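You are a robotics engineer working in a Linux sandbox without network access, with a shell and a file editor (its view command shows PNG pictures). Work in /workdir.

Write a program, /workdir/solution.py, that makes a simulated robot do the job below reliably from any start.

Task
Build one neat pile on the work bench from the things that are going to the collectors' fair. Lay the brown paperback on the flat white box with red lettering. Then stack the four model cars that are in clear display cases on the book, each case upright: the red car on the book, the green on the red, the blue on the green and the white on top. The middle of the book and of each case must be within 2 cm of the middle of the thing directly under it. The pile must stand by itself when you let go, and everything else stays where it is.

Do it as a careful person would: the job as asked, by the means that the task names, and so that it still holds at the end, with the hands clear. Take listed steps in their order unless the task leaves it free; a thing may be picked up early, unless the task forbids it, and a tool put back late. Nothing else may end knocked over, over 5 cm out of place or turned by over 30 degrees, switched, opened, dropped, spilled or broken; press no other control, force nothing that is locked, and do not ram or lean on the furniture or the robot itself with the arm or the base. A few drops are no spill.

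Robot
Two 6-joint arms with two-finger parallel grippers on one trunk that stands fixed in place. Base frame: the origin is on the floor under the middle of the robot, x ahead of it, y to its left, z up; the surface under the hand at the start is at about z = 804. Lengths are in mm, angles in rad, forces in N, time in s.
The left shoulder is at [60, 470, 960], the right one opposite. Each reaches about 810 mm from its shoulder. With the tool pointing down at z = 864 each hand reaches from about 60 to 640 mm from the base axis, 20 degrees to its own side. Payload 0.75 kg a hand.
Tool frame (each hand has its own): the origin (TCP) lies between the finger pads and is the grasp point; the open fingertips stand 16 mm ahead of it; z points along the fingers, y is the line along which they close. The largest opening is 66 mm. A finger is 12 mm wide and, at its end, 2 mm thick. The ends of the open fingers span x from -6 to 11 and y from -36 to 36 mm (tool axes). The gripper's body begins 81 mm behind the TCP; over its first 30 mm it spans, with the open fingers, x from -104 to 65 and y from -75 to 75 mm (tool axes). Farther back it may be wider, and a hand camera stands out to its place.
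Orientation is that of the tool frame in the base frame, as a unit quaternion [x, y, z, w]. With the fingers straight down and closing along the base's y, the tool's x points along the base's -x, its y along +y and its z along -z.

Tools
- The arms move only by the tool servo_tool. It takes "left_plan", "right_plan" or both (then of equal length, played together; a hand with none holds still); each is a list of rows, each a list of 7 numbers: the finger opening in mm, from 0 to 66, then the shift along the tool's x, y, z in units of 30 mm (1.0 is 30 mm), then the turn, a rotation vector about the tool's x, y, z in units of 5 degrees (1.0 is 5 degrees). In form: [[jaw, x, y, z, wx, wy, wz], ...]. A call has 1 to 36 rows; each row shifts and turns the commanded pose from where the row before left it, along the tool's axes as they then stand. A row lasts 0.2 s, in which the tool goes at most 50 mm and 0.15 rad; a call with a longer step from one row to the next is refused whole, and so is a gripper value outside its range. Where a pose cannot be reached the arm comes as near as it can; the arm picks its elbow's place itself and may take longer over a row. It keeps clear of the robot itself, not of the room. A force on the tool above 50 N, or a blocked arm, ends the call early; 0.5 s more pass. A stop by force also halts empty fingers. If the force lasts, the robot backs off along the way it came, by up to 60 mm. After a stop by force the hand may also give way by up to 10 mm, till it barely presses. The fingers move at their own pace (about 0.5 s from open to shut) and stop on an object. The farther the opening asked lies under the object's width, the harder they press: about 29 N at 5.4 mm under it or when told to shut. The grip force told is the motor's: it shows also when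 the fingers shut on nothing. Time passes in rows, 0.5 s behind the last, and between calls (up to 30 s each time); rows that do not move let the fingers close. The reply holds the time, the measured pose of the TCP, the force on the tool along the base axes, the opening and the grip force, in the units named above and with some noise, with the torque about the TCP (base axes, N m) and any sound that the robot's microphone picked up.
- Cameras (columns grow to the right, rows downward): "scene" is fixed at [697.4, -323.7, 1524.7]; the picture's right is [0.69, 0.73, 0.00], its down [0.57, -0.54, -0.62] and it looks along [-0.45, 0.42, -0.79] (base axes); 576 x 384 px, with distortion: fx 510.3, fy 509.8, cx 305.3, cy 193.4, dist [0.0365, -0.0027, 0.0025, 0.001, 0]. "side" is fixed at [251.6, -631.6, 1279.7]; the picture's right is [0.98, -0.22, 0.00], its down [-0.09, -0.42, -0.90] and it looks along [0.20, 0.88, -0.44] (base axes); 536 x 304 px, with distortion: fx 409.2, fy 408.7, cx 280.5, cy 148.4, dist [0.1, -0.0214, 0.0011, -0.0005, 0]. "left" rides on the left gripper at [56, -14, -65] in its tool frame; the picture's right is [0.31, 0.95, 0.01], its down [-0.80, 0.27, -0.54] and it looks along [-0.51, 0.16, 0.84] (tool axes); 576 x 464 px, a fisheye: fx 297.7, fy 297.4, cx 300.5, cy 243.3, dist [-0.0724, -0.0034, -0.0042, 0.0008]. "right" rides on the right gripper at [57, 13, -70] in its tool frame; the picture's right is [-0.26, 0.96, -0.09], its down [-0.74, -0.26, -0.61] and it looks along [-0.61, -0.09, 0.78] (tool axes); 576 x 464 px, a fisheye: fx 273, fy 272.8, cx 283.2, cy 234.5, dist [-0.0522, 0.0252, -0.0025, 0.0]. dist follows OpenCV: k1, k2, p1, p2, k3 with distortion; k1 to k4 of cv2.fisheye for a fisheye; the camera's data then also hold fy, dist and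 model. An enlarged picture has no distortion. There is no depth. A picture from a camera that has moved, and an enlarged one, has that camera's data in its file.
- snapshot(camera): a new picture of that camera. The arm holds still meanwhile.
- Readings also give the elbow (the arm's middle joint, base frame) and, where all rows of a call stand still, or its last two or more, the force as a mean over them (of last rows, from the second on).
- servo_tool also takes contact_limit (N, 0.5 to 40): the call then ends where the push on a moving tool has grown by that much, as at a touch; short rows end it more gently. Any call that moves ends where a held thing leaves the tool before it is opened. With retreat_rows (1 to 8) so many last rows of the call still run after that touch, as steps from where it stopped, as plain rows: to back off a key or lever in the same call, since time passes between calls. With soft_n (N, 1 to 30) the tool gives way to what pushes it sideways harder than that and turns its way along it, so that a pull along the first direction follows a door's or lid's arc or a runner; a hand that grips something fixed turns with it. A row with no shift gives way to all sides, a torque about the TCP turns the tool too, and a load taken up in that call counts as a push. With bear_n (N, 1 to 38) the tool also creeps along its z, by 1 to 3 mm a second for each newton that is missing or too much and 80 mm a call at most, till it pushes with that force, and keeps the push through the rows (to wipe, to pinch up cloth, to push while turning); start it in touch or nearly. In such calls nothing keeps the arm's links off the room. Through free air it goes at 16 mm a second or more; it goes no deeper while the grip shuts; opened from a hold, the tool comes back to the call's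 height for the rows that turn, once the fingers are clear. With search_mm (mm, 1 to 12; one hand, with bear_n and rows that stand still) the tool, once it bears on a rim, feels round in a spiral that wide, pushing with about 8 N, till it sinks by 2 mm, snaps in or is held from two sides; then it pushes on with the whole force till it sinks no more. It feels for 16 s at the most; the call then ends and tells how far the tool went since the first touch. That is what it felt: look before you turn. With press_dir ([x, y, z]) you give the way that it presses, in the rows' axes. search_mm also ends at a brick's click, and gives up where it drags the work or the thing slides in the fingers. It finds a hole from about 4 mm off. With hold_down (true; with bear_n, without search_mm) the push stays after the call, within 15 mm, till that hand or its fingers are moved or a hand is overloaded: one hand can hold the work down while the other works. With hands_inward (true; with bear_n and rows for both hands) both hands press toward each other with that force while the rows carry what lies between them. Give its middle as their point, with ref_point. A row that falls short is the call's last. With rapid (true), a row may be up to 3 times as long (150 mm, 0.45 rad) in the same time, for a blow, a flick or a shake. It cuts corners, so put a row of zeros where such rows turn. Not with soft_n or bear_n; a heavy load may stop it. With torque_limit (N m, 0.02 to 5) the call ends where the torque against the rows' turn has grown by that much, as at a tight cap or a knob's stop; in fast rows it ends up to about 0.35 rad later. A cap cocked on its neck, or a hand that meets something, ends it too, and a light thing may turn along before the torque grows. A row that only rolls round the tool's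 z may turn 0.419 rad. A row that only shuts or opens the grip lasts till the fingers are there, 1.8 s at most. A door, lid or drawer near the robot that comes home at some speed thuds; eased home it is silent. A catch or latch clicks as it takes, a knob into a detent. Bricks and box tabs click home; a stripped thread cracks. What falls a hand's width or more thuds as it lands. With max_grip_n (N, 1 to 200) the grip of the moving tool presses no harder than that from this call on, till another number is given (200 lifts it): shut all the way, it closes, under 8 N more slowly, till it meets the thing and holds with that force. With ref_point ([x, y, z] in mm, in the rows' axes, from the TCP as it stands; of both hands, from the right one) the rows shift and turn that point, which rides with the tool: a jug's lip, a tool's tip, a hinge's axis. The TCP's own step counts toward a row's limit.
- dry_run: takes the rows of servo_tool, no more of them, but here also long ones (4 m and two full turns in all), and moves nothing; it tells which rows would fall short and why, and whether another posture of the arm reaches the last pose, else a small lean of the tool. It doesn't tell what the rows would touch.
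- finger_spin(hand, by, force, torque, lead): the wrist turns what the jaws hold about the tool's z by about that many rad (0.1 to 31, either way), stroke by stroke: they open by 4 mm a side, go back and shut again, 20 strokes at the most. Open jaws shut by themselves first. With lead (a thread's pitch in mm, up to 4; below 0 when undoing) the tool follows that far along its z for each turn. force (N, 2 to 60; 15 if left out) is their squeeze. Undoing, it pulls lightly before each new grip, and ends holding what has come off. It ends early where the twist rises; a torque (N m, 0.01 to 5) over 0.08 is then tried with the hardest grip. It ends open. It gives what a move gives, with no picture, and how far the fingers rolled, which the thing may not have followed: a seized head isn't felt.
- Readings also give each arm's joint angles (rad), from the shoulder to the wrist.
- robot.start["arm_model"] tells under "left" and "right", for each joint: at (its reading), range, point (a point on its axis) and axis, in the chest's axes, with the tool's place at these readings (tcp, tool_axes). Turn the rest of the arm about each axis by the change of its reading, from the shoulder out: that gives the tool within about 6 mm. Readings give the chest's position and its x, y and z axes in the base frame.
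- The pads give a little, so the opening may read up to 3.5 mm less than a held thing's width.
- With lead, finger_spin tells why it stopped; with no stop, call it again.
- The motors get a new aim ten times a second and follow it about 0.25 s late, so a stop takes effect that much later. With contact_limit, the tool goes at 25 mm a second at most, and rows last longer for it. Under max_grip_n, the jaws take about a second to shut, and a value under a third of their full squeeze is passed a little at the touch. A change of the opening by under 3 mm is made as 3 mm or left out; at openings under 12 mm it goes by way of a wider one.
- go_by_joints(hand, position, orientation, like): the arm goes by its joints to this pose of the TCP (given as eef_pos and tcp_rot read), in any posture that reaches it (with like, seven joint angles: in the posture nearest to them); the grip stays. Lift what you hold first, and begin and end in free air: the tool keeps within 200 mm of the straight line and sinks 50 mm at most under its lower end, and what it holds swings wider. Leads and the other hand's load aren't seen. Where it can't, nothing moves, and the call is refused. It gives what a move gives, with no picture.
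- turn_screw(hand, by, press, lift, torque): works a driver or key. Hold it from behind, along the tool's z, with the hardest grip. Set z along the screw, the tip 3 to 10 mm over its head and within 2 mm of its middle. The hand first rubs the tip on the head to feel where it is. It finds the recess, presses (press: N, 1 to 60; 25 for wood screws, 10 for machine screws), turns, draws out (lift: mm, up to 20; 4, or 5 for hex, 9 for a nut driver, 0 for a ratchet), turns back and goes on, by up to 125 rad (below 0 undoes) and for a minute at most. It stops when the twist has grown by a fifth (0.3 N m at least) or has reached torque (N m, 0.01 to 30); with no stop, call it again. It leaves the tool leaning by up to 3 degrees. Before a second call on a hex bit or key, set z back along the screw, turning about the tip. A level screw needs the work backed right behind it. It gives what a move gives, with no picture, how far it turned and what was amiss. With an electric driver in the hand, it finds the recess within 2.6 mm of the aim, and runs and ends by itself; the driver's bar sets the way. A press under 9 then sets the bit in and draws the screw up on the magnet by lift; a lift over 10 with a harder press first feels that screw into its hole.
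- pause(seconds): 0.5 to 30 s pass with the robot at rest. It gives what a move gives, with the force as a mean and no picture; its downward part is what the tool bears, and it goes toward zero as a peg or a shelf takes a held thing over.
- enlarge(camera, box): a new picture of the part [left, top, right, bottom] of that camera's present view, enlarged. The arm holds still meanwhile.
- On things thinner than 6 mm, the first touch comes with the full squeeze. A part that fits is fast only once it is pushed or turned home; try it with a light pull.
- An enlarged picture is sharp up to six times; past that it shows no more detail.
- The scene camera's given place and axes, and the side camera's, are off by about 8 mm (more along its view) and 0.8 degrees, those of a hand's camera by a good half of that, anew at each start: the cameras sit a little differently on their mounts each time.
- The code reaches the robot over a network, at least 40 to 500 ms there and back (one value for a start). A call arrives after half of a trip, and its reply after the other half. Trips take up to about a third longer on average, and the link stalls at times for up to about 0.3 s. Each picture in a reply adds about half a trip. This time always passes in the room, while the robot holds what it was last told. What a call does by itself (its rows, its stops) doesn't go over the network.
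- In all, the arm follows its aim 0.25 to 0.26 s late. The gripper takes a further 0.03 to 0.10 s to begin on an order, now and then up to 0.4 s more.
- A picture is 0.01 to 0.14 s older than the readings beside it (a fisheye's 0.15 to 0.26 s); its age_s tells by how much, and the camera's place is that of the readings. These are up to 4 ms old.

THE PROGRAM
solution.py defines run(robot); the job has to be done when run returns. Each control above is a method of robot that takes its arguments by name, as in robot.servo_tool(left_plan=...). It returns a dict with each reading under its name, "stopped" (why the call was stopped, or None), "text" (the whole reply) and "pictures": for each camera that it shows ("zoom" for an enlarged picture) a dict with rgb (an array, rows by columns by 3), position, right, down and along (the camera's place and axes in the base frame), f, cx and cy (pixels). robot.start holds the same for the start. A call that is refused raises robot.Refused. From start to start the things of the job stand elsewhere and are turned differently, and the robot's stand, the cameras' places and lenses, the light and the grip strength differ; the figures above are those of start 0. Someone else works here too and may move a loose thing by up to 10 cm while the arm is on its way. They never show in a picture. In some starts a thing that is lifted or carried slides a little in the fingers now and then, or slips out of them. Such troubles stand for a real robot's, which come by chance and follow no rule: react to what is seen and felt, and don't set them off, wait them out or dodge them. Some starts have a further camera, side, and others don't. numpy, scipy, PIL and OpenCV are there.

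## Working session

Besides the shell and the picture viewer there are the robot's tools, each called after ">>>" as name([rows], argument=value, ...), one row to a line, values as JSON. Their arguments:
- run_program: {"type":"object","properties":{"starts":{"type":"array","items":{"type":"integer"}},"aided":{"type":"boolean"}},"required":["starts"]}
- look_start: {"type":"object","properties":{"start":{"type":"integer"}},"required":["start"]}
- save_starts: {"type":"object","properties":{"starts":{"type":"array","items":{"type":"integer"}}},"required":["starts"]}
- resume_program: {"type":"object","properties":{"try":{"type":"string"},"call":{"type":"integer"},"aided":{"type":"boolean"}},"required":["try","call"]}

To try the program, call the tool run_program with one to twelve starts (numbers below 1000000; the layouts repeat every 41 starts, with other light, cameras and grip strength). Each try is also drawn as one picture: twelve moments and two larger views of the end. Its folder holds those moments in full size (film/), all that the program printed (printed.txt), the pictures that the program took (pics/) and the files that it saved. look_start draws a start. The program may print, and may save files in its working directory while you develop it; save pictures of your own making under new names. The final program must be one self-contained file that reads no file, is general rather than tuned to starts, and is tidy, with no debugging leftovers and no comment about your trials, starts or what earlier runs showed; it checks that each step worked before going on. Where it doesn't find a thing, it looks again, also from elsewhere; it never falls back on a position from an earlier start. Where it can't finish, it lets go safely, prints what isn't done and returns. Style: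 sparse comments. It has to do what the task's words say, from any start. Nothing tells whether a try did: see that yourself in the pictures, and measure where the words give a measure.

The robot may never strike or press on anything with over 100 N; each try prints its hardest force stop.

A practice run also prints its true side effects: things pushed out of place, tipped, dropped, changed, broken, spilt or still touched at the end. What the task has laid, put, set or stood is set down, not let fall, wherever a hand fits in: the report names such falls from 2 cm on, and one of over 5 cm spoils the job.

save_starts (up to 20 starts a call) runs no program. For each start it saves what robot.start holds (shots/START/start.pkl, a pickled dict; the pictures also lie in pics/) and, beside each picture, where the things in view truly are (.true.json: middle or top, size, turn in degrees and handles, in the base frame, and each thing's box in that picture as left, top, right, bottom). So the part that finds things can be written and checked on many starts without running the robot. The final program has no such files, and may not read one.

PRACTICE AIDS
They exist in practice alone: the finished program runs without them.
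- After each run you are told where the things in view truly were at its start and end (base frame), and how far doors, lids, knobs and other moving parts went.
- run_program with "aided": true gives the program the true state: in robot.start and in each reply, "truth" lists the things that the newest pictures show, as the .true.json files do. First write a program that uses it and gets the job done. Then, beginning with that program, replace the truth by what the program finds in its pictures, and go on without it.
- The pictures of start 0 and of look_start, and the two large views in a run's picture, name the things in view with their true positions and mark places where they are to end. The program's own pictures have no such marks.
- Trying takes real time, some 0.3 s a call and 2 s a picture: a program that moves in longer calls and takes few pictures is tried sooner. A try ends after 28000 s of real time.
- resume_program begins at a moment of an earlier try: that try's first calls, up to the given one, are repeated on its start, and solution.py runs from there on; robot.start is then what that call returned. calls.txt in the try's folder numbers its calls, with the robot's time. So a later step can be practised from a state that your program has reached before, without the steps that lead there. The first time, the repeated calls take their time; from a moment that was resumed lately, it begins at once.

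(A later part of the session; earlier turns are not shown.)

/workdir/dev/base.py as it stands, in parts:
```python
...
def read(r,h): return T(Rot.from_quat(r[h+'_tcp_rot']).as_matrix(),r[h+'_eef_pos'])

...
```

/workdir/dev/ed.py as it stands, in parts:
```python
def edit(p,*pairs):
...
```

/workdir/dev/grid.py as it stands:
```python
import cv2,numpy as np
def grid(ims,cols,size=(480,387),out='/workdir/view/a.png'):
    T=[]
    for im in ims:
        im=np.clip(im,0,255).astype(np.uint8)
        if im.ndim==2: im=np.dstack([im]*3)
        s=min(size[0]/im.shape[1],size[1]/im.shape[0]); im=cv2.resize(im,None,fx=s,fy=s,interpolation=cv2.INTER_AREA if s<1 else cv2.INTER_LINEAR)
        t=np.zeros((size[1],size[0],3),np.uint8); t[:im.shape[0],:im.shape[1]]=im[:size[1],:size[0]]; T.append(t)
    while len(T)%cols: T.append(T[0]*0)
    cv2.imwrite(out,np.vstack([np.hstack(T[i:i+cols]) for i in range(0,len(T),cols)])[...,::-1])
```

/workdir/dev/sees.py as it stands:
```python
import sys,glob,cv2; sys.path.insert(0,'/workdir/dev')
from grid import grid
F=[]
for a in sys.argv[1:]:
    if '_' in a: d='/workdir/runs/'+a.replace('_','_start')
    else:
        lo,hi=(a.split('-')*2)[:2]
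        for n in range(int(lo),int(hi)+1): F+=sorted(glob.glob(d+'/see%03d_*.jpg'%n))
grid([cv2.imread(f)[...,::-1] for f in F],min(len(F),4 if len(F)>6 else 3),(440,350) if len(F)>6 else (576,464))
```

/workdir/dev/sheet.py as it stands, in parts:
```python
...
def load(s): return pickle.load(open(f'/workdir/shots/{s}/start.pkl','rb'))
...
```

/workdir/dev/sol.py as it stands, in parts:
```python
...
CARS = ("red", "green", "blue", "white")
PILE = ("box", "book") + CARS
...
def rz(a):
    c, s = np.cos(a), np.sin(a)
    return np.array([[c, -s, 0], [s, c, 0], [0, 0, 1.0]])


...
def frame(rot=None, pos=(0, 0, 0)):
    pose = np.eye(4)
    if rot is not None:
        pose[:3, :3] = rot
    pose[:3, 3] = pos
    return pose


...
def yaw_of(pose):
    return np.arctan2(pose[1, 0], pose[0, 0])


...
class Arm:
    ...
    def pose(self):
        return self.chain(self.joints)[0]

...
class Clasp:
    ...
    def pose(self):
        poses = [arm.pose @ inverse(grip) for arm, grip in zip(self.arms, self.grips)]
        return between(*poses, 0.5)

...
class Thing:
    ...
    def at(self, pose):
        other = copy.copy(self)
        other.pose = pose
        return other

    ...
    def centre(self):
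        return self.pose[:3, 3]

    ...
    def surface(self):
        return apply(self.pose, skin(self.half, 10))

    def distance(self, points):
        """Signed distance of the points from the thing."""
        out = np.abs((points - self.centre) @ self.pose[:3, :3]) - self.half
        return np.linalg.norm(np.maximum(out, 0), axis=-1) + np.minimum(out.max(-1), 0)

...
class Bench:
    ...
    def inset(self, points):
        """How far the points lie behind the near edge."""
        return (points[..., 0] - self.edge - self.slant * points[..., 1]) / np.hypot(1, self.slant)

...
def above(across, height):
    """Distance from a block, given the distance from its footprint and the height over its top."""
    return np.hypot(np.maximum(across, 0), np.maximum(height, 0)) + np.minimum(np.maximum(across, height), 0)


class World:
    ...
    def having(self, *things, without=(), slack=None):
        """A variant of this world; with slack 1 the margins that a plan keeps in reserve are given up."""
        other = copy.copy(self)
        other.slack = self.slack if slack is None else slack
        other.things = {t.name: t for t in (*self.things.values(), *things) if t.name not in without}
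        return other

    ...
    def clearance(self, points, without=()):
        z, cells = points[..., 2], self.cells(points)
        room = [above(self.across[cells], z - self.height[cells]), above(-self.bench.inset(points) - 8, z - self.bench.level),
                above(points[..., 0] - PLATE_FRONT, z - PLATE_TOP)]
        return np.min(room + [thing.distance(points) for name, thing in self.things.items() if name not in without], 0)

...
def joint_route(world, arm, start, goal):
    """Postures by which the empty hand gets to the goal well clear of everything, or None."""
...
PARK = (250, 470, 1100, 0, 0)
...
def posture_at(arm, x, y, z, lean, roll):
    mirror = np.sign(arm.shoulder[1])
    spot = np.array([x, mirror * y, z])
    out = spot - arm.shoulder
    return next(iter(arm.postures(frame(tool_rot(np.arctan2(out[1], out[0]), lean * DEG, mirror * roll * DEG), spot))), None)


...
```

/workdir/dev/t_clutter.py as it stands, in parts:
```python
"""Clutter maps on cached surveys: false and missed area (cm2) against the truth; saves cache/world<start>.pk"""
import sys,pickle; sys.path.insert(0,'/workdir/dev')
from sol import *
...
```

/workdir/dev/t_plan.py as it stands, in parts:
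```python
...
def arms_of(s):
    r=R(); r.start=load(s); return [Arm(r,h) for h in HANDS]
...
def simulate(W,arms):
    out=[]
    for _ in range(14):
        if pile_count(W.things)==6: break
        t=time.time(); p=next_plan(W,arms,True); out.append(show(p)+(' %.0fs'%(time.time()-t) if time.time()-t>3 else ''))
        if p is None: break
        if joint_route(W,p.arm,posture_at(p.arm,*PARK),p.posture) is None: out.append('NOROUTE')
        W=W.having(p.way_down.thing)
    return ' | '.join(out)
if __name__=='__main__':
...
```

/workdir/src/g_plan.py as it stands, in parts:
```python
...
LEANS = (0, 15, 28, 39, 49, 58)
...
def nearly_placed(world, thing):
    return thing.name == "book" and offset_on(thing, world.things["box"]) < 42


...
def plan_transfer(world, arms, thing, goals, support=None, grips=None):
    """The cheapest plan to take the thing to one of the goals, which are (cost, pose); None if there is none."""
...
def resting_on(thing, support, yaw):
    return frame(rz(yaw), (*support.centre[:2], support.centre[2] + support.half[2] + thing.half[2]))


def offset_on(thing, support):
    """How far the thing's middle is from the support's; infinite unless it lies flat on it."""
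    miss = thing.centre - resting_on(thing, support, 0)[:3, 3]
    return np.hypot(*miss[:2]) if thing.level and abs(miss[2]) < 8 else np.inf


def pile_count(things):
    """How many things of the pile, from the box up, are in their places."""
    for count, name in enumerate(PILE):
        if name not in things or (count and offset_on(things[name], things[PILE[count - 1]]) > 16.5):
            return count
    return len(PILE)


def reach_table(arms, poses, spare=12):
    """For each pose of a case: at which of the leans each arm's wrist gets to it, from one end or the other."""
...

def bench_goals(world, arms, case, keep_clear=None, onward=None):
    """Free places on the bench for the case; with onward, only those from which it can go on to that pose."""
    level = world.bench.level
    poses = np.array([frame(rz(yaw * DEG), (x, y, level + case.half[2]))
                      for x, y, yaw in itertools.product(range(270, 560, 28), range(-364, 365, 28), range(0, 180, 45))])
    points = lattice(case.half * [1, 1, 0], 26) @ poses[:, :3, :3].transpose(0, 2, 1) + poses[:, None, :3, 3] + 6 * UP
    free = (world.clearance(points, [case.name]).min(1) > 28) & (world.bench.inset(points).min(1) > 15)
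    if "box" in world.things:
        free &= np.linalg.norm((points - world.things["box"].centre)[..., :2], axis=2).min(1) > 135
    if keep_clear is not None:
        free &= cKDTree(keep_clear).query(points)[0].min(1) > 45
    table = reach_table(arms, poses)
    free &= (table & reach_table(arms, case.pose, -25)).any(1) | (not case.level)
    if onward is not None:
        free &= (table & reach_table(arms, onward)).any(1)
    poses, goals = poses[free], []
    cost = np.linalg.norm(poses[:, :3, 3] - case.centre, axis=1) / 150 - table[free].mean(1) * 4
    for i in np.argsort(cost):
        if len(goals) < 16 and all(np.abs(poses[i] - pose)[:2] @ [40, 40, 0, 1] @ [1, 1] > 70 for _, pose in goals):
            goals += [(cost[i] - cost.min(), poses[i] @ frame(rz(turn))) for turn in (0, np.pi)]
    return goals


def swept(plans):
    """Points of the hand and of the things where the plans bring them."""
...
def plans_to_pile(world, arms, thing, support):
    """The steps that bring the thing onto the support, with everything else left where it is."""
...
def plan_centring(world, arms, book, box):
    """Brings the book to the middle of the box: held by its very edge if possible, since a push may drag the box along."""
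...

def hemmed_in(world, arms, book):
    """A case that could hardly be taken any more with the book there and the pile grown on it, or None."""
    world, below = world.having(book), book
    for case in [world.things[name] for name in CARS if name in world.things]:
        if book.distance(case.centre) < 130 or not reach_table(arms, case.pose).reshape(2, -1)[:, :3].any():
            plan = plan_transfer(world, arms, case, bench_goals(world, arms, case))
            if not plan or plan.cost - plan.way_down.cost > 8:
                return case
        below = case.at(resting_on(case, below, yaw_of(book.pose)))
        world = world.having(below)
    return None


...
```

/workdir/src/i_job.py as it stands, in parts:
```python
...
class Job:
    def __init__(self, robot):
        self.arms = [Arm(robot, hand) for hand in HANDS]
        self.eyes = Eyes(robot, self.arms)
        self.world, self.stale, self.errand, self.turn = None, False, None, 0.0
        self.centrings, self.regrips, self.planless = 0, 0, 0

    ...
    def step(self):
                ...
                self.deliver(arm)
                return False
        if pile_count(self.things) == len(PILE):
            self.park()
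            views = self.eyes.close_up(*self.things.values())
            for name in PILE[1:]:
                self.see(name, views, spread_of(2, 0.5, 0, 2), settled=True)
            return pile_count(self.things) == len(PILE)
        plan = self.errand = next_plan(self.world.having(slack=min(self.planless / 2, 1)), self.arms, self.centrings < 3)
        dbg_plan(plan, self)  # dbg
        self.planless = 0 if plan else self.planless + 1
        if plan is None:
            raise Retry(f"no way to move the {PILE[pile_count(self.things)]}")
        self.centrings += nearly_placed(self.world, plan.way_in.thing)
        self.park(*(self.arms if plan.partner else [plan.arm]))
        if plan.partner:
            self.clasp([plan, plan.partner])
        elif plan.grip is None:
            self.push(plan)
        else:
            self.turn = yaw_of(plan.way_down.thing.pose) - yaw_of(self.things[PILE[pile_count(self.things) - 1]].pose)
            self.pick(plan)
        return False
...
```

View /workdir/view/a.png

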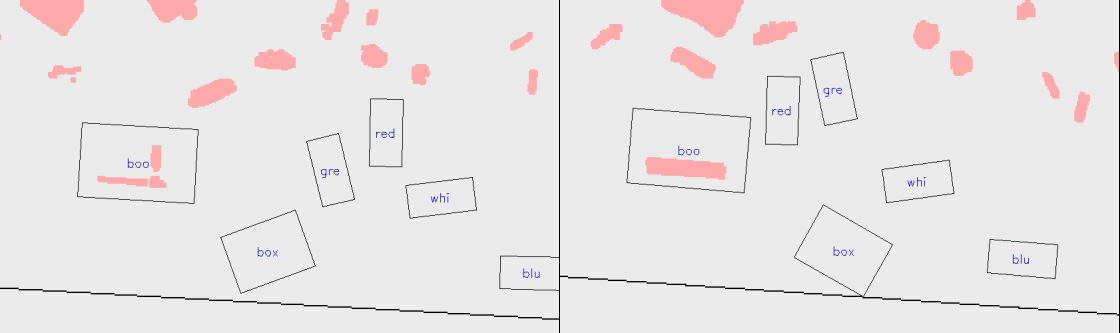

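```bash
cd /workdir && cat > /tmp/e.py <<'EOF'
import sys; sys.path.insert(0,'/workdir/dev')
from ed import edit
edit('g_plan.py',('def hemmed_in',None,'''def in_the_open(arms, book, pose):
    return book.distance(pose[:3, 3]) > 130 and reach_table(arms, pose).reshape(2, -1)[:, :3].any()


def hemmed_in(world, arms, book):
    """The cases that could hardly be taken any more with the book there and the pile grown on it."""
    world, below = world.having(book), book
    for case in [world.things[name] for name in CARS]:
        if not in_the_open(arms, book, case.pose):
            plan = plan_transfer(world, arms, case, bench_goals(world, arms, case))
            if not plan or plan.cost - plan.way_down.cost > 8:
                yield case
        below = case.at(resting_on(case, below, yaw_of(book.pose)))
        world = world.having(below)


def plan_clearing(world, arms, thing, support, loose, cost):
    """A plan that moves one of the loose cases out of the way, if the thing then gets onto the support for less than cost."""
    easier = plans_to_pile(world.having(without=loose), arms, thing, support)
    if not easier:
        return None
    points = swept(easier)
    rooms = sorted((world.things[name].distance(points).min(), name) for name in loose)
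    blockers = [world.things[name] for room, name in rooms if room < 12]
    for case in blockers if max(plan.cost for plan in easier) + 3 * len(blockers) < cost else ():
        plan = plan_transfer(world, arms, case, bench_goals(world, arms, case, points))
        if plan and plan.cost < cost - 4:
            return plan
    return None


def next_plan(world, arms, moves):
    """The next step, or None. moves counts how often each thing was moved, so that no detour is made over and over."""
    things, count = world.things, pile_count(world.things)
    book, box = things["book"], things["box"]
    strays = [things[name] for name in PILE[max(count + 1, 2):] if things[name].bottom > world.bench.level + 10]
    if strays:
        case = max(strays, key=lambda thing: thing.top)
        return plan_transfer(world, arms, case, bench_goals(world, arms, case))
    if count < 3 and moves["centring"] < 3 and nearly_placed(world, book) and offset_on(book, box) > 11:
        plan = plan_centring(world, arms, book, box)
        if plan:
            return plan
    thing, support = things[PILE[count]], things[PILE[count - 1]]
    plans = plans_to_pile(world, arms, thing, support)
    cost = max(plan.cost for plan in plans) if plans else np.inf
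    loose = [name for name in PILE[count + 1:]
             if book.distance(things[name].surface).min() > 4 and moves[name] < (2 if plans else 5)]
    plan = cost > 12 and plan_clearing(world, arms, thing, support, loose, cost)
    if plans and thing is book and not plan:
        laid = plans[-1].way_down.thing
        for case in hemmed_in(world, arms, laid):
            if case.name in loose and not plan:
                spots = bench_goals(world, arms, case, swept(plans), wanted=lambda pose: in_the_open(arms, laid, pose, 15))
                plan = plan_transfer(world, arms, case, spots)
    return plan or next(iter(plans), None)


'''),
('''def in_the_open(arms, book, pose):
    return book.distance(pose[:3, 3]) > 130 and reach_table(arms, pose).reshape(2, -1)[:, :3].any()''',
'''def in_the_open(arms, book, poses, spare=0):
    """Whether a case there is far from the book and can be taken from above."""
    steep = reach_table(arms, poses, 12 + spare).reshape(-1, 2, len(LEANS))[..., :3].any((1, 2))
    return steep & (book.distance(poses[..., :3, 3]) > 130 + spare)'''),
('''def bench_goals(world, arms, case, keep_clear=None, onward=None):
    """Free places on the bench for the case; with onward, only those from which it can go on to that pose."""''',
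'''def bench_goals(world, arms, case, keep_clear=None, onward=None, book=None):
    """Free places on the bench for the case: away from the points of keep_clear, such that it can go on
    to the pose onward, and in the open with the book lying there."""'''),
('''    poses, goals = poses[free], []''','''    if book is not None:
        free &= in_the_open(arms, book, poses, 10)
    poses, goals = poses[free], []'''),
('''                spots = bench_goals(world, arms, case, swept(plans), wanted=lambda pose: in_the_open(arms, laid, pose, 15))
                plan = plan_transfer(world, arms, case, spots)
''','''                plan = plan_transfer(world, arms, case, bench_goals(world, arms, case, swept(plans), book=laid))
'''))
edit('i_job.py',('self.centrings, self.regrips, self.planless = 0, 0, 0','self.moves, self.regrips, self.planless = collections.Counter(), 0, 0'),
('self.arms, self.centrings < 3)','self.arms, self.moves)'),
('        self.centrings += nearly_placed(self.world, plan.way_in.thing)\n','        self.moves["centring" if nearly_placed(self.world, plan.way_in.thing) else plan.way_in.thing.name] += 1\n'))
EOF
python /tmp/e.py && ./build.sh && python - <<'EOF'
import re
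p='/workdir/dev/t_plan.py'; s=open(p).read()
s=s.replace("    out=[]\n","    out=[]; moves=collections.Counter()\n").replace("next_plan(W,arms,True)","next_plan(W,arms,moves)").replace("        W=W.having(p.way_down.thing)\n","        W=W.having(p.way_down.thing); moves[p.way_in.thing.name]+=1\n")
open(p,'w').write(s)
EOF
cat > dev/t_brief.py <<'EOF'
"""Offline plans in brief; optional start:seed perturbs the things"""
from t_plan import *
def brief(W,arms):
    out=[]; moves=collections.Counter(); t=time.time()
    for _ in range(16):
        if pile_count(W.things)==6: break
        for sl in (0,.5,1):
            p=next_plan(W.having(slack=sl),arms,moves)
            if p: break
            out.append('none')
        if p is None: out.append('FAIL'); break
        th=p.way_down.thing; n='push' if p.grip is None else 'clasp' if p.partner else th.name[:2]
        out.append((n if th.bottom<W.bench.level+10 else n.upper())+'%.0f'%p.cost)
        if joint_route(W,p.arm,posture_at(p.arm,*PARK),p.posture) is None: out.append('NOROUTE')
        W=W.having(th); moves[th.name]+=1
    return ' '.join(out)+' %.0fs'%(time.time()-t)
def perturbed(W,seed):
    rng=np.random.default_rng(seed); n=('box','red','green','blue','white')[seed%5]; th=W.things[n]
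    for _ in range(200):
        a=rng.random()*6.28; d=rng.uniform(30,100); new=th.at(frame(rz(yaw_of(th.pose)+rng.normal()*.3),th.centre+[d*np.cos(a),d*np.sin(a),0]))
        pts=new.surface[new.surface[:,2]>W.bench.level+12]
        if W.clearance(pts,[n]).min()>8 and W.bench.inset(pts).min()>0: return W.having(new),'%s%s'%(n,new.centre[:2].round().astype(int))
    return W,''
if __name__=='__main__':
  for a in sys.argv[1:]:
    s=int(a.split(':')[0]); W=pickle.load(open(f'/workdir/cache/world{s}.pk','rb')); W=W[0] if isinstance(W,tuple) else W; note=''
    if ':' in a: W,note=perturbed(W,int(a.split(':')[1]))
    print(a,note,brief(W,arms_of(s%41)),flush=True)
EOF
cat cache/list | OMP_NUM_THREADS=1 xargs -P2 -n3 python dev/t_clutter.py >/dev/null; ls cache/world*.pk | sed 's/[^0-9]//g' | sort -n | OMP_NUM_THREADS=1 timeout 500 xargs -P2 -n2 python dev/t_brief.py
```

```text
3  BO7 RE0 bl0 GR2 BL2 WH10 10s
4  BO4 RE6 GR0 BL0 WH0 5s
1  BO15 BO3 RE1 GR1 BL3 WH2 15s
5  BO8 BO2 RE1 GR10 BL1 WH1 10s
6  BO11 BO4 RE0 GR3 BL0 wh0 WH2 16s
7  gr9 BO11 RE0 GR3 BL3 WH6 19s
8  BO20 RE0 GR3 BL1 WH5 20s
2  wh2 bl0 gr1 BO13 RE0 GR1 BL0 WH9 73s
9  BO6 RE0 GR0 BL0 wh0 WH1 9s
11  BO15 BO3 RE0 wh5 GR12 BL2 WH11 21s
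10  BO14 BO6 RE0 gr0 GR0 BL9 wh0 WH1 26s
12  BO13 RE0 GR1 BL2 WH3 22s
15  BO6 RE1 GR0 BL0 WH5 7s
16  re23 CLASP8 RE1 GR1 BL0 WH0 3s
17  BO9 BO3 RE16 GR1 BL1 WH12 12s
18  gr31 BO9 RE0 GR0 BL2 WH6 21s
19  BO9 RE0 GR25 BL0 WH1 10s
20  BO12 RE0 GR1 BL1 wh0 WH2 18s
21  BO5 RE0 GR1 BL1 WH1 6s
13  BO14 BO8 BO8 BO8 BO8 BO8 BO8 BO8 BO8 BO8 BO8 BO8 BO8 BO8 BO8 BO8 100s
22  bl0 BO10 RE0 GR1 BL0 WH3 28s
23  BO7 RE0 GR0 BL0 WH1 7s
24  BO9 RE7 GR4 BL1 WH1 9s
25  BO8 RE0 GR0 BL0 WH2 10s
26  BO7 RE0 GR0 BL0 WH0 10s
27  BO10 RE0 GR3 BL2 wh0 WH1 13s
28  gr13 BO8 RE1 GR2 BL0 WH3 27s
14  wh2 BO10 BO9 BO9 BO9 BO9 BO9 BO9 BO9 BO9 BO9 BO9 BO9 BO9 BO9 BO9 105s
29  BO4 RE0 GR1 BL1 WH1 5s
31  BO5 RE0 GR1 BL0 WH2 6s
30  BO8 RE0 GR9 BL0 WH1 12s
33  BO6 RE0 GR1 BL0 WH1 6s
32  BO10 BO6 RE0 GR2 BL0 WH18 22s
34  re12 BO4 RE0 GR9 BL0 WH1 10s
35  BO4 RE6 GR0 BL7 WH1 5s
40  BO18 BO3 RE33 GR1 BL1 WH1 21s
59  GR27 BL2 WH7 1s
52  none none none FAIL 39s
57  push4 CLASP6 RE4 GR1 BL0 WH0 4s
98  gr4 BO28 RE2 GR1 BL0 WH0 49s
```

```bash
cd /workdir && cat dev/lg.sh; dev/lg.sh 027_57 | cut -c1-260
```

```text
#!/bin/bash
# brief log: plans, retries and unusual sightings
for r in "$@"; do echo "== $r"; python - "$r" <<'P'
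import sys,re
for l in open('/workdir/runs/'+sys.argv[1].replace('_','_start')+'/log.txt'):
    w=l.split(); N=lambda s:[abs(float(x)) for x in re.findall(r'-?\d+\.\d*',s)]
    if w[2].startswith('see#'):
        if float(w[5])>0.6 and max(N(l[l.index('moved'):l.index(' at ')]))<4.5: continue
    elif w[2] in('feel','down'):
        if max(N(l[l.index(w[2]):]))<3.6: continue
    elif w[2] in('grip','lifted'):
        if 21<float(w[3])<24 or 47.5<float(w[3])<51: continue
    elif w[2]=='raised':
        if abs(float(w[3]))<13: continue
    elif w[2]=='landmark':
        if float(w[3])>.6 and max(N(l[l.index(w[2]):]))<5: continue
    elif w[2]=='survey' and len([x for x in w[3:] if x.isalpha()])==6: continue
    elif w[2]=='survey': l=' '.join(w[:3]+[x for x in w[3:] if x.isalpha()])
    if w[2]=='PLAN' and w[3]!='book' and float(w[5][1:].split('(')[0])<4: continue
    print(re.sub(r'\[ +','[',re.sub(' +',' ',l.strip()))[:170])
P
done
== 027_57
[46 57s] PUSH left 4.42 [-24.3 5.9 0. ]
[55 77s] see#2 book share 0.46 [63] moved [-0.1 -2.5 -0.4] [-0. 0. 0.7] at [325.4 148.2 807.3]
[58 80s] see#3 book share 0.23 [54] moved [1.5 1. -0.2] [-0. 0. 0.9] at [326.9 149.2 807.1]
[64 88s] feel [-3.5 -0.4 -4.9]
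[71 96s] see#5 book share 0.85 [72, 135, 172] moved [6.7 -1.8 -0.6] [0.3 -0.6 0.3] at [307.8 154.7 806.7]
[71 96s] CLASP c7.0 [84. 35. -2.] lean30 52.0 [-84. -35. -1.] lean18 52.0 [307.8 154.7 806.7] > [310.9 -52.6 837.4] 138
[102 131s] clasp -5.52
[103 135s] clasp -10.52
[109 146s] see#13 book share 0.23 [76, 66, 15] moved [1.5 -1.4 -0.4] [-2.1 -0.1 0.5] at [311.9 -53.9 892.5]
[114 166s] RETRY the book is not where it should be
[179 245s] CLASP c6.0 [-84. -34. -2.] lean30 52.0 [84. 35. -1.] lean18 52.0 [309.2 146.4 807.6] > [311.3 -52.9 837.8] -42
[213 285s] clasp -1.54
[214 289s] clasp -6.26
[221 301s] see#20 book share 0.68 [89, 66, 38] moved [6.1 -1.4 0.2] [-1.1 4.5 -3.8] at [318.9 -58.5 888.3]
[221 301s] see#21 box share 0.21 [124, 0, 0] moved [-1.2 2.7 -0. ] [0. -0. 1.8] at [310.1 -50.2 811.8]
[226 322s] RETRY a move was stopped: stopped in row 16 (left hand): the force on the tool passed its limit at 53 N (the readings are from after the stop); the commanded p
[291 401s] CLASP c5.9 [84. 35. -2.] lean30 52.0 [-84. -35. -1.] lean18 52.0 [306.4 150.2 808. ] > [311.3 -52.7 837.9] 138
[321 437s] clasp -2.76
[324 444s] RETRY a move was stopped: stopped in row 8 (left hand): the force on the tool passed its limit at 50 N (the readings are from after the stop); the commanded po
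[389 525s] PLAN green right c4.7(2.7 0.0) tip[-16. 0. -11.] head -5>90 pitch 62>62 jaw61 [464.5 -2.2 820.8] > [494. -28. 820.8] -90
[424 576s] CLASP c0.5 [75. 42. -2.] lean30 52.0 [-75. -42. -2.] lean30 52.0 [306.4 153.4 808. ] > [311.5 -52.9 838.1] 48
[456 612s] clasp 2.32
[457 617s] clasp -1.43
[463 626s] see#41 box share 0.59 [123, 105, 86] moved [0. -0. -0.3] [0. -0. 0.1] at [311.5 -52.9 811.8]
[469 646s] RETRY a move was stopped: stopped in row 4 (left hand): the held thing left the tool; the commanded pose is now the measured one
[560 765s] RETRY the red cannot be set down as it sits in the fingers
[582 808s] RETRY the red cannot be set down as it sits in the fingers
[650 910s] down [-1.6 2.6 4.5]
[656 918s] see#60 green share 0.74 [69, 38] moved [-4. 4.7 0.1] [0.1 0.1 -0.2] at [302.2 -52.6 920.9]
[656 918s] plan NONE
[656 918s] RETRY no way to move the blue
```

```bash
cd /workdir && cat dev/calls.py; python dev/calls.py 027_57 99 114; python dev/calls.py 027_57 210 226; python dev/calls.py 027_57 318 324;  python dev/calls.py 027_57 453 469; python dev/sees.py 027_57 3 13 20-21
```

```text
import sys; sys.path.insert(0,'/workdir/dev')
from rec import *
L=records('/workdir/runs/'+sys.argv[1].replace('_','_start'))
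for i in range(int(sys.argv[2]),min(int(sys.argv[3])+1,len(L))):
    n,k,r=L[i]; h=k.get('hand') or next((x for x in('left','right') if x+'_plan' in k),None)
    if isinstance(r,str): print(i,n,r); continue
    if h: print(i,n[:5],h[0],len(k.get(h+'_plan',[])),r['t'],r[h+'_eef_pos'],'F',r[h+'_wrist_force'],'w',r[h+'_gripper_width'],r[h+'_finger_force'],r['stopped'] or '',[l for l in r['text'].split('\n') if not l.startswith(('left','right','chest','t:'))] or '')
99 servo l 3 127.3 [292.7, 252.0, 830.7] F [-7.1, 6.9, 4.5] w 52.2 0.1  
100 servo r 1 128.2 [327.4, 43.6, 832.2] F [-8.9, -16.4, 2.6] w 52.0 0.0  
101 servo r 3 129.5 [324.7, 50.1, 828.7] F [-6.1, -9.3, 4.4] w 52.0 0.0  
102 servo l 4 131.0 [298.2, 248.4, 833.8] F [1.7, 11.3, -8.4] w 53.0 2.5  
103 servo l 18 135.3 [299.3, 252.0, 916.7] F [1.5, 4.2, -12.6] w 52.6 1.5  
104 servo l 35 143.0 [244.8, -10.1, 916.7] F [-2.4, 16.6, -1.0] w 52.2 0.0  
110 servo l 1 148.0 [243.1, -6.6, 913.9] F [4.0, -17.8, -4.2] w 52.2 0.0  
111 servo l 27 154.1 [263.3, 132.9, 915.4] F [5.4, -13.0, -3.0] w 52.2 0.1  
112 servo l 27 160.2 [296.0, 246.4, 918.2] F [-11.1, 3.8, -1.0] w 52.2 0.0  
113 servo l 18 164.5 [294.9, 245.7, 833.6] F [0.2, -0.3, 6.2] w 52.2 0.1  
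114 servo l 4 166.0 [291.1, 252.4, 841.6] F [9.8, -5.2, -8.0] w 52.2 0.0  
210 servo l 3 281.0 [296.2, 243.6, 833.4] F [-9.0, 5.4, 3.7] w 52.2 0.2  
211 servo r 1 281.9 [323.7, 34.6, 833.8] F [-10.5, -16.5, 0.4] w 52.0 0.1  
212 servo r 3 283.1 [316.9, 40.0, 825.8] F [-8.6, -15.9, 3.0] w 52.0 0.1  
213 servo l 4 284.6 [298.9, 239.7, 833.9] F [-11.4, 21.1, 4.3] w 53.0 3.1  
214 servo l 18 288.9 [301.5, 242.4, 916.2] F [1.6, 6.3, -12.6] w 52.9 1.7  
215 servo l 19 293.5 [263.4, 125.2, 915.9] F [-10.8, 22.3, -2.4] w 53.2 3.2  
216 servo l 18 297.8 [234.0, -11.1, 913.0] F [-9.9, 21.9, -1.2] w 53.2 3.9  
222 servo l 1 303.3 [228.1, -10.4, 911.1] F [-10.3, -6.9, -3.4] w 53.3 3.8  
223 servo l 28 309.6 [256.9, 132.4, 904.2] F [-4.0, -2.7, -3.6] w 53.8 5.3  
224 servo l 28 315.9 [301.5, 243.1, 915.3] F [-13.6, 15.3, -0.7] w 53.8 4.8  
225 servo l 16 319.9 [301.1, 237.6, 846.9] F [-4.4, 2.4, 4.5] w 52.6 1.6 stopped in row 16 (left hand): the force on the tool passed its limit at 53 N (the readings are from after the stop); the commanded pose is now the measured one ['stops so far: 1, the hardest at 53 N', 'stopped in row 16 (left hand): the force on the tool passed its limit at 53 N (the readings are from after the stop); the commanded pose is now the measured one']
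226 servo l 4 321.5 [297.4, 243.1, 851.8] F [1.2, -1.5, -8.8] w 52.2 0.1  ['stops so far: 1, the hardest at 53 N']
318 servo l 3 433.3 [299.8, 245.5, 832.0] F [-7.8, 6.5, 4.0] w 52.4 0.2  ['stops so far: 1, the hardest at 53 N']
319 servo r 1 434.2 [313.1, 35.6, 831.7] F [-9.6, -16.8, 1.9] w 52.0 0.0  ['stops so far: 1, the hardest at 53 N']
320 servo r 3 435.6 [310.0, 45.6, 825.5] F [-8.5, -15.4, 1.9] w 52.0 0.1  ['stops so far: 1, the hardest at 53 N']
321 servo l 4 437.1 [307.8, 242.8, 831.4] F [-2.4, 20.6, 4.8] w 53.5 4.5  ['stops so far: 1, the hardest at 53 N']
322 servo l 18 440.3 [303.8, 237.5, 894.6] F [0.9, 0.2, 5.6] w 52.2 0.1 stopped in row 13 (right hand): the arm was blocked (hand on something outside); the commanded pose is now the measured one ['stops so far: 2, the hardest at 53 N', 'stopped in row 13 (right hand): the arm was blocked (hand on something outside); the commanded pose is now the measured one']
323 servo l 8 442.7 [305.0, 232.2, 846.9] F [-5.3, 0.6, 2.5] w 52.0 0.0 stopped in row 8 (left hand): the force on the tool passed its limit at 50 N (the readings are from after the stop); the commanded pose is now the measured one ['stops so far: 3, the hardest at 53 N', 'stopped in row 8 (left hand): the force on the tool passed its limit at 50 N (the readings are from after the stop); the commanded pose is now the measured one']
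324 servo l 5 444.4 [305.6, 233.5, 846.5] F [3.1, -3.9, 11.4] w 52.8 1.4  ['stops so far: 3, the hardest at 53 N']
453 servo l 3 607.8 [308.9, 245.7, 831.7] F [-6.7, 6.0, 5.7] w 52.2 0.1  ['stops so far: 3, the hardest at 53 N']
454 servo r 2 608.9 [302.4, 49.3, 835.8] F [-7.8, -13.8, 2.8] w 52.0 0.0  ['stops so far: 3, the hardest at 53 N']
455 servo r 4 610.4 [299.8, 57.8, 826.2] F [-8.3, -14.7, 3.7] w 52.0 0.0  ['stops so far: 3, the hardest at 53 N']
456 servo l 4 612.4 [309.0, 242.8, 830.8] F [-10.9, 24.0, 7.2] w 52.6 5.5  ['stops so far: 3, the hardest at 53 N']
457 servo l 18 616.7 [309.4, 248.3, 911.0] F [1.0, 10.4, -14.8] w 52.7 6.2  ['stops so far: 3, the hardest at 53 N']
458 servo l 27 622.8 [326.7, 39.3, 911.1] F [-5.1, 26.3, -2.9] w 52.7 6.0  ['stops so far: 3, the hardest at 53 N']
464 servo l 20 629.4 [322.7, 37.2, 904.7] F [2.1, -3.1, 0.2] w 51.6 0.1 stopped in row 4 (left hand): the held thing left the tool; the commanded pose is now the measured one ['stops so far: 3, the hardest at 53 N', 'stopped in row 4 (left hand): the held thing left the tool; the commanded pose is now the measured one']
465 servo l 3 630.7 [328.8, 33.2, 922.4] F [-7.2, 6.8, -3.9] w 51.6 0.0  ['stops so far: 3, the hardest at 53 N']
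466 servo l 20 635.4 [315.2, 140.1, 930.1] F [10.4, -9.0, -2.0] w 51.6 0.2  ['stops so far: 3, the hardest at 53 N']
467 servo l 19 639.9 [305.8, 238.5, 920.0] F [9.5, -7.2, -4.7] w 51.6 0.0  ['stops so far: 3, the hardest at 53 N']
468 servo l 19 644.6 [310.2, 237.4, 838.9] F [1.7, 1.2, 6.8] w 51.6 0.1  ['stops so far: 3, the hardest at 53 N']
469 servo l 4 646.1 [307.6, 242.1, 847.8] F [11.4, -5.5, -7.1] w 51.6 0.0  ['stops so far: 3, the hardest at 53 N']
```

View /workdir/view/a.png

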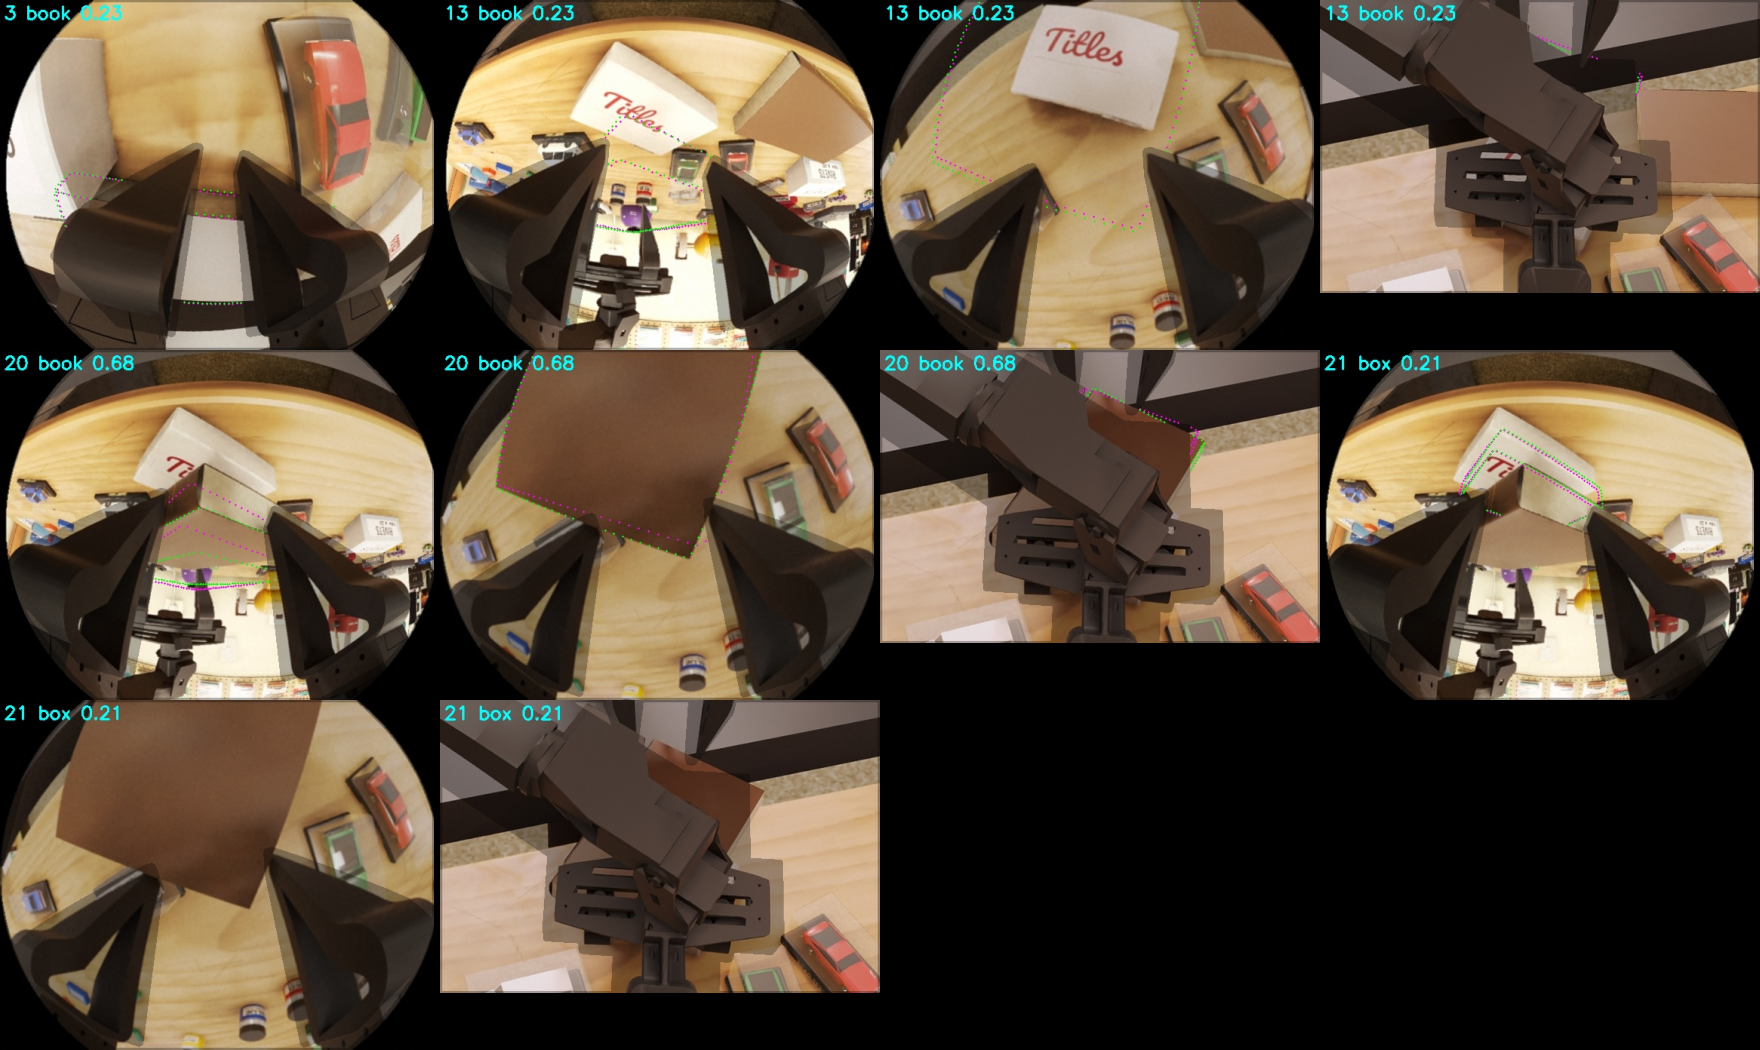

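```bash
cd /workdir && awk -F'[][ ]' '$2>=469 && $2<=660' runs/027_start57/log.txt | sed 's/  */ /g' | cut -c1-200; ls runs/027_start57; dev/lg.sh 027_29 | cut -c1-220
```

```text
[469 646s] RETRY a move was stopped: stopped in row 4 (left hand): the held thing left the tool; the commanded pose is now the measured one
[533 724s] survey red [429.5 74.9 820.7] blue [ 333.1 -394.8 820.8] white [ 398.9 -195. 820.7] green [494.9 -26.1 821.1] book [306.3 -55.4 838.2] box [312.1 -51.7 811.8]
[533 724s] PLAN red left c3.0(0.0 0.0) tip[ 1. 0. -11.] head 14>-136 pitch 75>75 jaw66 [429.5 74.9 820.7] > [306.3 -55.4 872.7] -136
[538 732s] see#42 red share 0.96 [69, 58] moved [0.3 0.3 0.1] [-0. 0. -0.] at [429.8 75.1 820.8]
[541 736s] see#43 red share 0.97 [68] moved [0.5 0.2 0.1] [ 0. 0. -0.1] at [430.3 75.3 820.9]
[547 744s] feel [ 0.9 0.2 -0.4]
[548 746s] feel [0.4 0.2 0.3]
[550 747s] see#44 red share 0.96 [49] moved [ 1.3 -0.7 -0.7] [-0. -0.1 0.3] at [431.6 74.7 820.2]
[551 749s] grip 49.0
[552 752s] raised -0.64
[552 752s] lifted 49.0
[555 753s] see#45 red share 0.96 [40, 45] moved [-0.8 -0.8 -0.5] [ 0.6 -0.8 0.3] at [427. 74.9 896.7]
[560 765s] see#46 red share 0.89 [41, 38] moved [-0.3 -0.1 -0.3] [ 0.1 -0.3 0.3] at [303.5 -58. 919.1]
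[560 765s] see#47 book share 0.98 [56, 189] moved [ 0.2 -0.2 0.6] [ 0. -0. -0.] at [306.5 -55.6 838.8]
[560 765s] RETRY the red cannot be set down as it sits in the fingers
[577 796s] survey green [494.4 -26. 820.4] blue [ 333.5 -394.9 821.6] white [ 399.2 -195.1 821.2] red [303.5 -58. 919.1] book [306. -55.5 838.2] box [312.4 -51.8 812.2]
[582 808s] see#48 red share 0.91 [40, 37] moved [0.2 0.2 0.6] [ 0.1 -0.3 -0.2] at [305.7 -57. 919.7]
[582 808s] see#49 book share 0.97 [45, 189] moved [ 0.6 -0.1 0.9] [ 0. -0. -0.2] at [306.5 -55.6 839.1]
[582 808s] RETRY the red cannot be set down as it sits in the fingers
[603 844s] survey white [ 399. -195.1 821.2] green [494.4 -26. 820.5] blue [ 333.7 -394.9 821.8] red [305.7 -57. 919.7] book [306.5 -55.7 839.2] box [312.5 -51.9 812.4]
[607 850s] see#50 red share 0.72 [37, 39] moved [-0.2 -0.8 0.9] [-2. -1.8 -0.8] at [306.3 -54.6 917.4]
[607 850s] see#51 book share 0.83 [159, 198] moved [-0.1 0.2 -0.3] [-0. 0. -0.1] at [306.4 -55.5 838.9]
[612 858s] down [-0.4 -1. 0.6]
[618 865s] see#52 red share 0.63 [69, 69] moved [-0.6 -1.5 0.1] [-0. 0. 0.7] at [305.7 -57. 873.5]
[618 865s] see#53 book share 0.81 [181, 211] moved [ 0.2 -0.2 -0.2] [ 0. -0. 0.] at [306.6 -55.7 838.6]
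[618 865s] PLAN green right c0.6(0.0 0.0) tip[ -2. 0. -11.] head 90>135 pitch 61>62 jaw66 [494.4 -26. 820.5] > [305.7 -57. 920.5] -45
[626 877s] see#54 green share 0.90 [69, 52] moved [ 0.4 -0.2 0. ] [ 0. -0. 0.1] at [494.8 -26.2 820.5]
[629 881s] see#55 green share 0.94 [68] moved [-0.3 -0.4 -0. ] [0. 0. 0.1] at [494.5 -26.6 820.5]
[632 886s] feel [-0.2 -1.1 2. ]
[633 887s] feel [-0.1 -1.9 2. ]
[635 888s] see#56 green share 0.96 [49] moved [ 0. -2.9 -0.6] [ 0.1 -0. -0.4] at [494.6 -29.6 819.9]
[637 891s] grip 49.0
[638 894s] raised 1.69
[638 894s] lifted 49.0
[641 896s] see#57 green share 0.89 [42, 25] moved [-0.7 -0.6 0.8] [ 1.6 -0.4 -0.3] at [495.2 -23. 892.6]
[645 902s] see#58 green share 0.63 [37, 13] moved [ 0.1 -1.7 2.6] [1.6 1.2 0.4] at [305.6 -55.2 967.1]
[645 902s] see#59 red share 0.71 [27, 57] moved [ 0.5 -0.4 0.4] [-0. 0. -0.] at [306.2 -57.4 873.8]
[650 910s] down [-1.6 2.6 4.5]
[656 918s] see#60 green share 0.74 [69, 38] moved [-4. 4.7 0.1] [ 0.1 0.1 -0.2] at [302.2 -52.6 920.9]
[656 918s] see#61 red share 0.84 [26, 51] moved [-0.2 0.6 0. ] [ 0. 0. -0.2] at [306. -56.8 873.9]
[656 918s] plan NONE
[656 918s] RETRY no way to move the blue
calls.txt
film
film.png
log.txt
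pics
printed.txt
rec.pkl
see001_0.jpg
see001_1.jpg
see002_0.jpg
see003_0.jpg
see004_0.jpg
see004_1.jpg
see005_0.jpg
see005_1.jpg
see005_2.jpg
see006_0.jpg
see006_1.jpg
see006_2.jpg
see007_0.jpg
see007_1.jpg
see008_0.jpg
see009_0.jpg
see010_0.jpg
see010_1.jpg
see011_0.jpg
see012_0.jpg
see013_0.jpg
see013_1.jpg
see013_2.jpg
see014_0.jpg
see014_1.jpg
see015_0.jpg
see016_0.jpg
see017_0.jpg
see017_1.jpg
see018_0.jpg
see019_0.jpg
see020_0.jpg
see020_1.jpg
see020_2.jpg
see021_0.jpg
see021_1.jpg
see021_2.jpg
see022_0.jpg
see022_1.jpg
see023_0.jpg
see024_0.jpg
see025_0.jpg
see025_1.jpg
see026_0.jpg
see027_0.jpg
see028_0.jpg
see028_1.jpg
see029_0.jpg
see030_0.jpg
see031_0.jpg
see031_1.jpg
see032_0.jpg
see032_1.jpg
see033_0.jpg
see033_1.jpg
see034_0.jpg
see034_1.jpg
see035_0.jpg
see036_0.jpg
see037_0.jpg
see037_1.jpg
see038_0.jpg
see039_0.jpg
see040_0.jpg
see040_1.jpg
see040_2.jpg
see041_0.jpg
see041_1.jpg
see041_2.jpg
see042_0.jpg
see042_1.jpg
see043_0.jpg
see044_0.jpg
see045_0.jpg
see045_1.jpg
see046_0.jpg
see046_1.jpg
see047_0.jpg
see047_1.jpg
see048_0.jpg
see048_1.jpg
see049_0.jpg
see049_1.jpg
see050_0.jpg
see050_1.jpg
see051_0.jpg
see051_1.jpg
see052_0.jpg
see052_1.jpg
see053_0.jpg
see053_1.jpg
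see054_0.jpg
see054_1.jpg
see055_0.jpg
see056_0.jpg
see057_0.jpg
see057_1.jpg
see058_0.jpg
see058_1.jpg
see059_0.jpg
see059_1.jpg
see060_0.jpg
see060_1.jpg
see061_0.jpg
see061_1.jpg
see062_0.jpg
see062_1.jpg
see063_0.jpg
see064_0.jpg
see065_0.jpg
see065_1.jpg
see066_0.jpg
see066_1.jpg
see067_0.jpg
see067_1.jpg
see068_0.jpg
see068_1.jpg
see069_0.jpg
see069_1.jpg
see070_0.jpg
see070_1.jpg
see071_0.jpg
see072_0.jpg
see073_0.jpg
see073_1.jpg
see074_0.jpg
see074_1.jpg
see075_0.jpg
see075_1.jpg
see076_0.jpg
see076_1.jpg
see077_0.jpg
see077_1.jpg
see078_0.jpg
see078_1.jpg
see079_0.jpg
see080_0.jpg
see081_0.jpg
see082_0.jpg
see083_0.jpg
solution.py
w1.pk
w9.pk
== 027_29
[44 54s] PLAN book left c10.6(7.2 1.5) tip[59. 12. 0.] head -94>-70 pitch 39>25 jaw66 [454.5 232.1 865.6] > [319.5 42.8 844.3] 110
[81 120s] RETRY the left hand is held up
[144 198s] PLAN book right c14.7(2.9 9.5) tip[-53. 45. 0.] head 74>74 pitch 25>25 jaw66 [333.2 21.9 844.2] > [324.1 24.4 844.5] 104
[172 238s] landmark 0.75 [7.1 -3.3 -11.9]
[173 238s] see#13 book share 0.54 [168, 188] moved [-2.9 -1.2 -0.7] [-0.3 0.8 0.6] at [329.2 29.1 859.2]
[173 238s] RETRY the book cannot be set down as it sits in the fingers
[197 266s] RETRY there is no place for the book
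[258 338s] PLAN book right c8.8(1.6 7.2) tip[-67. 18. 0.] head 80>80 pitch 25>25 jaw66 [357.9 32.9 844. ] > [324.5 30.5 845. ] 95
[267 357s] see#16 book share 0.91 [171] moved [0.7 5. -4.1] [0.1 0.6 -0.6] at [360.1 33.7 843.3]
[304 402s] PLAN book right c8.1(1.1 6.8) tip[-72. 0. 0.] head 95>95 pitch 19>25 jaw66 [325.6 21.1 844.9] > [322.5 35.8 845.3] 95
[330 436s] landmark 0.83 [6.3 -6. -0.2]
[356 471s] see#33 red share 0.38 [68] moved [0.6 -3.1 0. ] [-0. 0. 0.3] at [500.8 -143.5 826.7]
[357 471s] see#34 red share 0.26 [68, 58] moved [0.3 -3.1 0. ] [-0. 0. 0.4] at [500.6 -143.5 826.7]
[357 471s] RETRY the red is not where it should be
[535 702s] see#63 white share 0.74 [49, 48] moved [1.4 -1. -14.1] [-9.3 -2.9 1. ] at [319.1 35.9 1044.9]
[544 715s] see#66 white share 0.53 [68, 69] moved [3.3 -10.6 -1.5] [0.1 -0.1 -1. ] at [324.2 28.8 1015.8]
```

```bash
cd /workdir && cat dev/rec.py dev/t_j.py dev/stub.py; python dev/t_j.py 027_57 left 555-557; python dev/calls.py 027_29 70 84
```

```text
import pickle,cv2,numpy as np,atexit
def pack(r):
    r=dict(r)
    if r.get('pictures'): r['pictures']={k:{**p,'rgb':cv2.imencode('.png',p['rgb'])[1]} for k,p in r['pictures'].items()}
    return r
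def unpack(r):
    r=dict(r)
    if r.get('pictures'): r['pictures']={k:{**p,'rgb':cv2.imdecode(p['rgb'],1)} for k,p in r['pictures'].items()}
    return r
class Recorder:
    def __init__(s,robot):
        s.r=robot; s.start=robot.start; s.Refused=robot.Refused; s.f=open('rec.pkl','wb'); s.put('start',{},robot.start); s.last=robot.start; s.n=0; s.t=0
    def put(s,n,k,r): pickle.dump((n,k,pack(r) if isinstance(r,dict) else r),s.f); s.f.flush()
    def __getattr__(s,n):
        def call(**k):
            try: r=getattr(s.r,n)(**k)
            except s.Refused as e: s.put(n,k,str(e)); s.n+=1; raise
            s.put(n,k,r); s.last=r; s.n+=1; s.t=r.get('t',s.t); return r
        return call
def records(d):
    out=[]
    with open(d+'/rec.pkl','rb') as f:
        while 1:
            try: out.append(pickle.load(f))
            except EOFError: return out
class End(BaseException): pass
class Replay:
    class Refused(Exception): pass
    def __init__(s,d): s.log=records(d); s.start=s.last=unpack(s.log[0][2]); s.n=0; s.t=0
    def __getattr__(s,n):
        def call(**k):
            s.n+=1
            if s.n>=len(s.log): raise End('end of log')
            m,kk,r=s.log[s.n]
            if m!=n: raise End(f'call {s.n}: logged {m}, asked {n}')
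            if isinstance(r,str): raise s.Refused(r)
            s.last=unpack(r); s.t=r.get('t',s.t); return s.last
        return call
class Hybrid:
    """Replays an earlier try's log up to call n, then talks to the live robot."""
    def __init__(s,d,n,robot): s.old=Replay(d); s.upto=n; s.live=robot; s.start=s.old.start; s.Refused=s.old.Refused=robot.Refused
    def __getattr__(s,n): return getattr(s.old if s.old.n<s.upto else s.live,n)
import sys; sys.path.insert(0,'/workdir/dev')
from sol import *
from rec import records
class R: pass
log=records('/workdir/runs/'+sys.argv[1].replace('_','_start')); r=R(); r.start=log[0][2]
for h in sys.argv[2].split(','):
    a=Arm(r,h); a.limits=a.limits+[[-.1],[.1]]; a.reach+=7; aim=None
    for i,(n,k,rep) in enumerate(log):
        if isinstance(rep,str): continue
        if n=='go_by_joints' and k['hand']==h: aim=frame(Rotation.from_quat(k['orientation']).as_matrix(),k['position'])
        elif n=='servo_tool' and h+'_plan' in k and aim is not None:
            for row in k[h+'_plan']: aim=aim@frame(exp_rot(np.array(row[4:])*5*DEG),np.array(row[1:4])*30)
        else: continue
        a.take(rep); P=a.postures(aim)
        if P and any(int(s.split('-')[0])<=i<=int(s.split('-')[1]) for s in sys.argv[3:]):
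            q=min(P,key=lambda p:np.abs(p-a.read).max()); pose,axes,pts=a.chain(a.read)
            tau=np.cross(axes,pose[:3,3]-pts)@rep[h+'_wrist_force']/1000+axes@rep[h+'_wrist_torque']
            print(i,h[0],'read',(a.read*1000).round().astype(int),'aim-',((q-a.read)*1000).round().astype(int),'tau',tau,'F',rep[h+'_wrist_force'],rep['stopped'] and 'STOP' or '')
        if rep['stopped']: aim=a.reading
import sys; sys.path.insert(0,'/workdir/dev')
import sol
from rec import Recorder
def run(robot):
    robot=sol.DBG['robot']=Recorder(robot)
    sol.run(robot)
556 l read [ 958  553 1234   80 1130 -112] aim- [  0  -3 -22   8  11  -5] tau [-0.   2.8  6.2 -0.3  3.6 -0. ] F [-10.7, 16.1, -4.6] 
557 l read [ 1036   856   681   297  1575 -1342] aim- [  3   2 -32   1  14   2] tau [ 1.8  4.1  6.9 -0.4  5.5  0. ] F [-15.6, 25.3, -6.4] 
73 servo l 20 108.2 [235.4, 95.6, 922.3] F [2.9, -1.4, 6.2] w 21.7 26.6  
77 servo l 8 112.2 [240.2, 83.9, 881.5] F [-5.7, 8.5, 6.5] w 21.7 26.3  
78 servo l 1 113.1 [241.9, 82.2, 883.7] F [-7.2, 7.3, 6.7] w 21.7 26.1  
79 servo l 7 115.1 [241.2, 80.9, 872.9] F [-5.0, 9.2, 9.4] w 21.7 26.3  
80 servo l 10 117.8 [245.0, 71.7, 872.3] F [-9.1, 14.6, 10.5] w 63.5 0.1  
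81 servo l 8 120.0 [245.1, 71.3, 872.5] F [-3.1, 2.9, 20.2] w 63.4 0.0  
82 servo l 13 123.3 [245.2, 80.2, 930.8] F [5.9, -10.2, -11.7] w 65.9 0.8  
83 servo l 11 126.1 [305.7, 151.4, 965.2] F [-4.5, -0.6, -9.2] w 65.7 0.1  ['heard: thud']
84 servo l 9 128.6 [358.7, 211.0, 961.3] F [-14.2, 1.0, 1.8] w 65.7 0.0  
```

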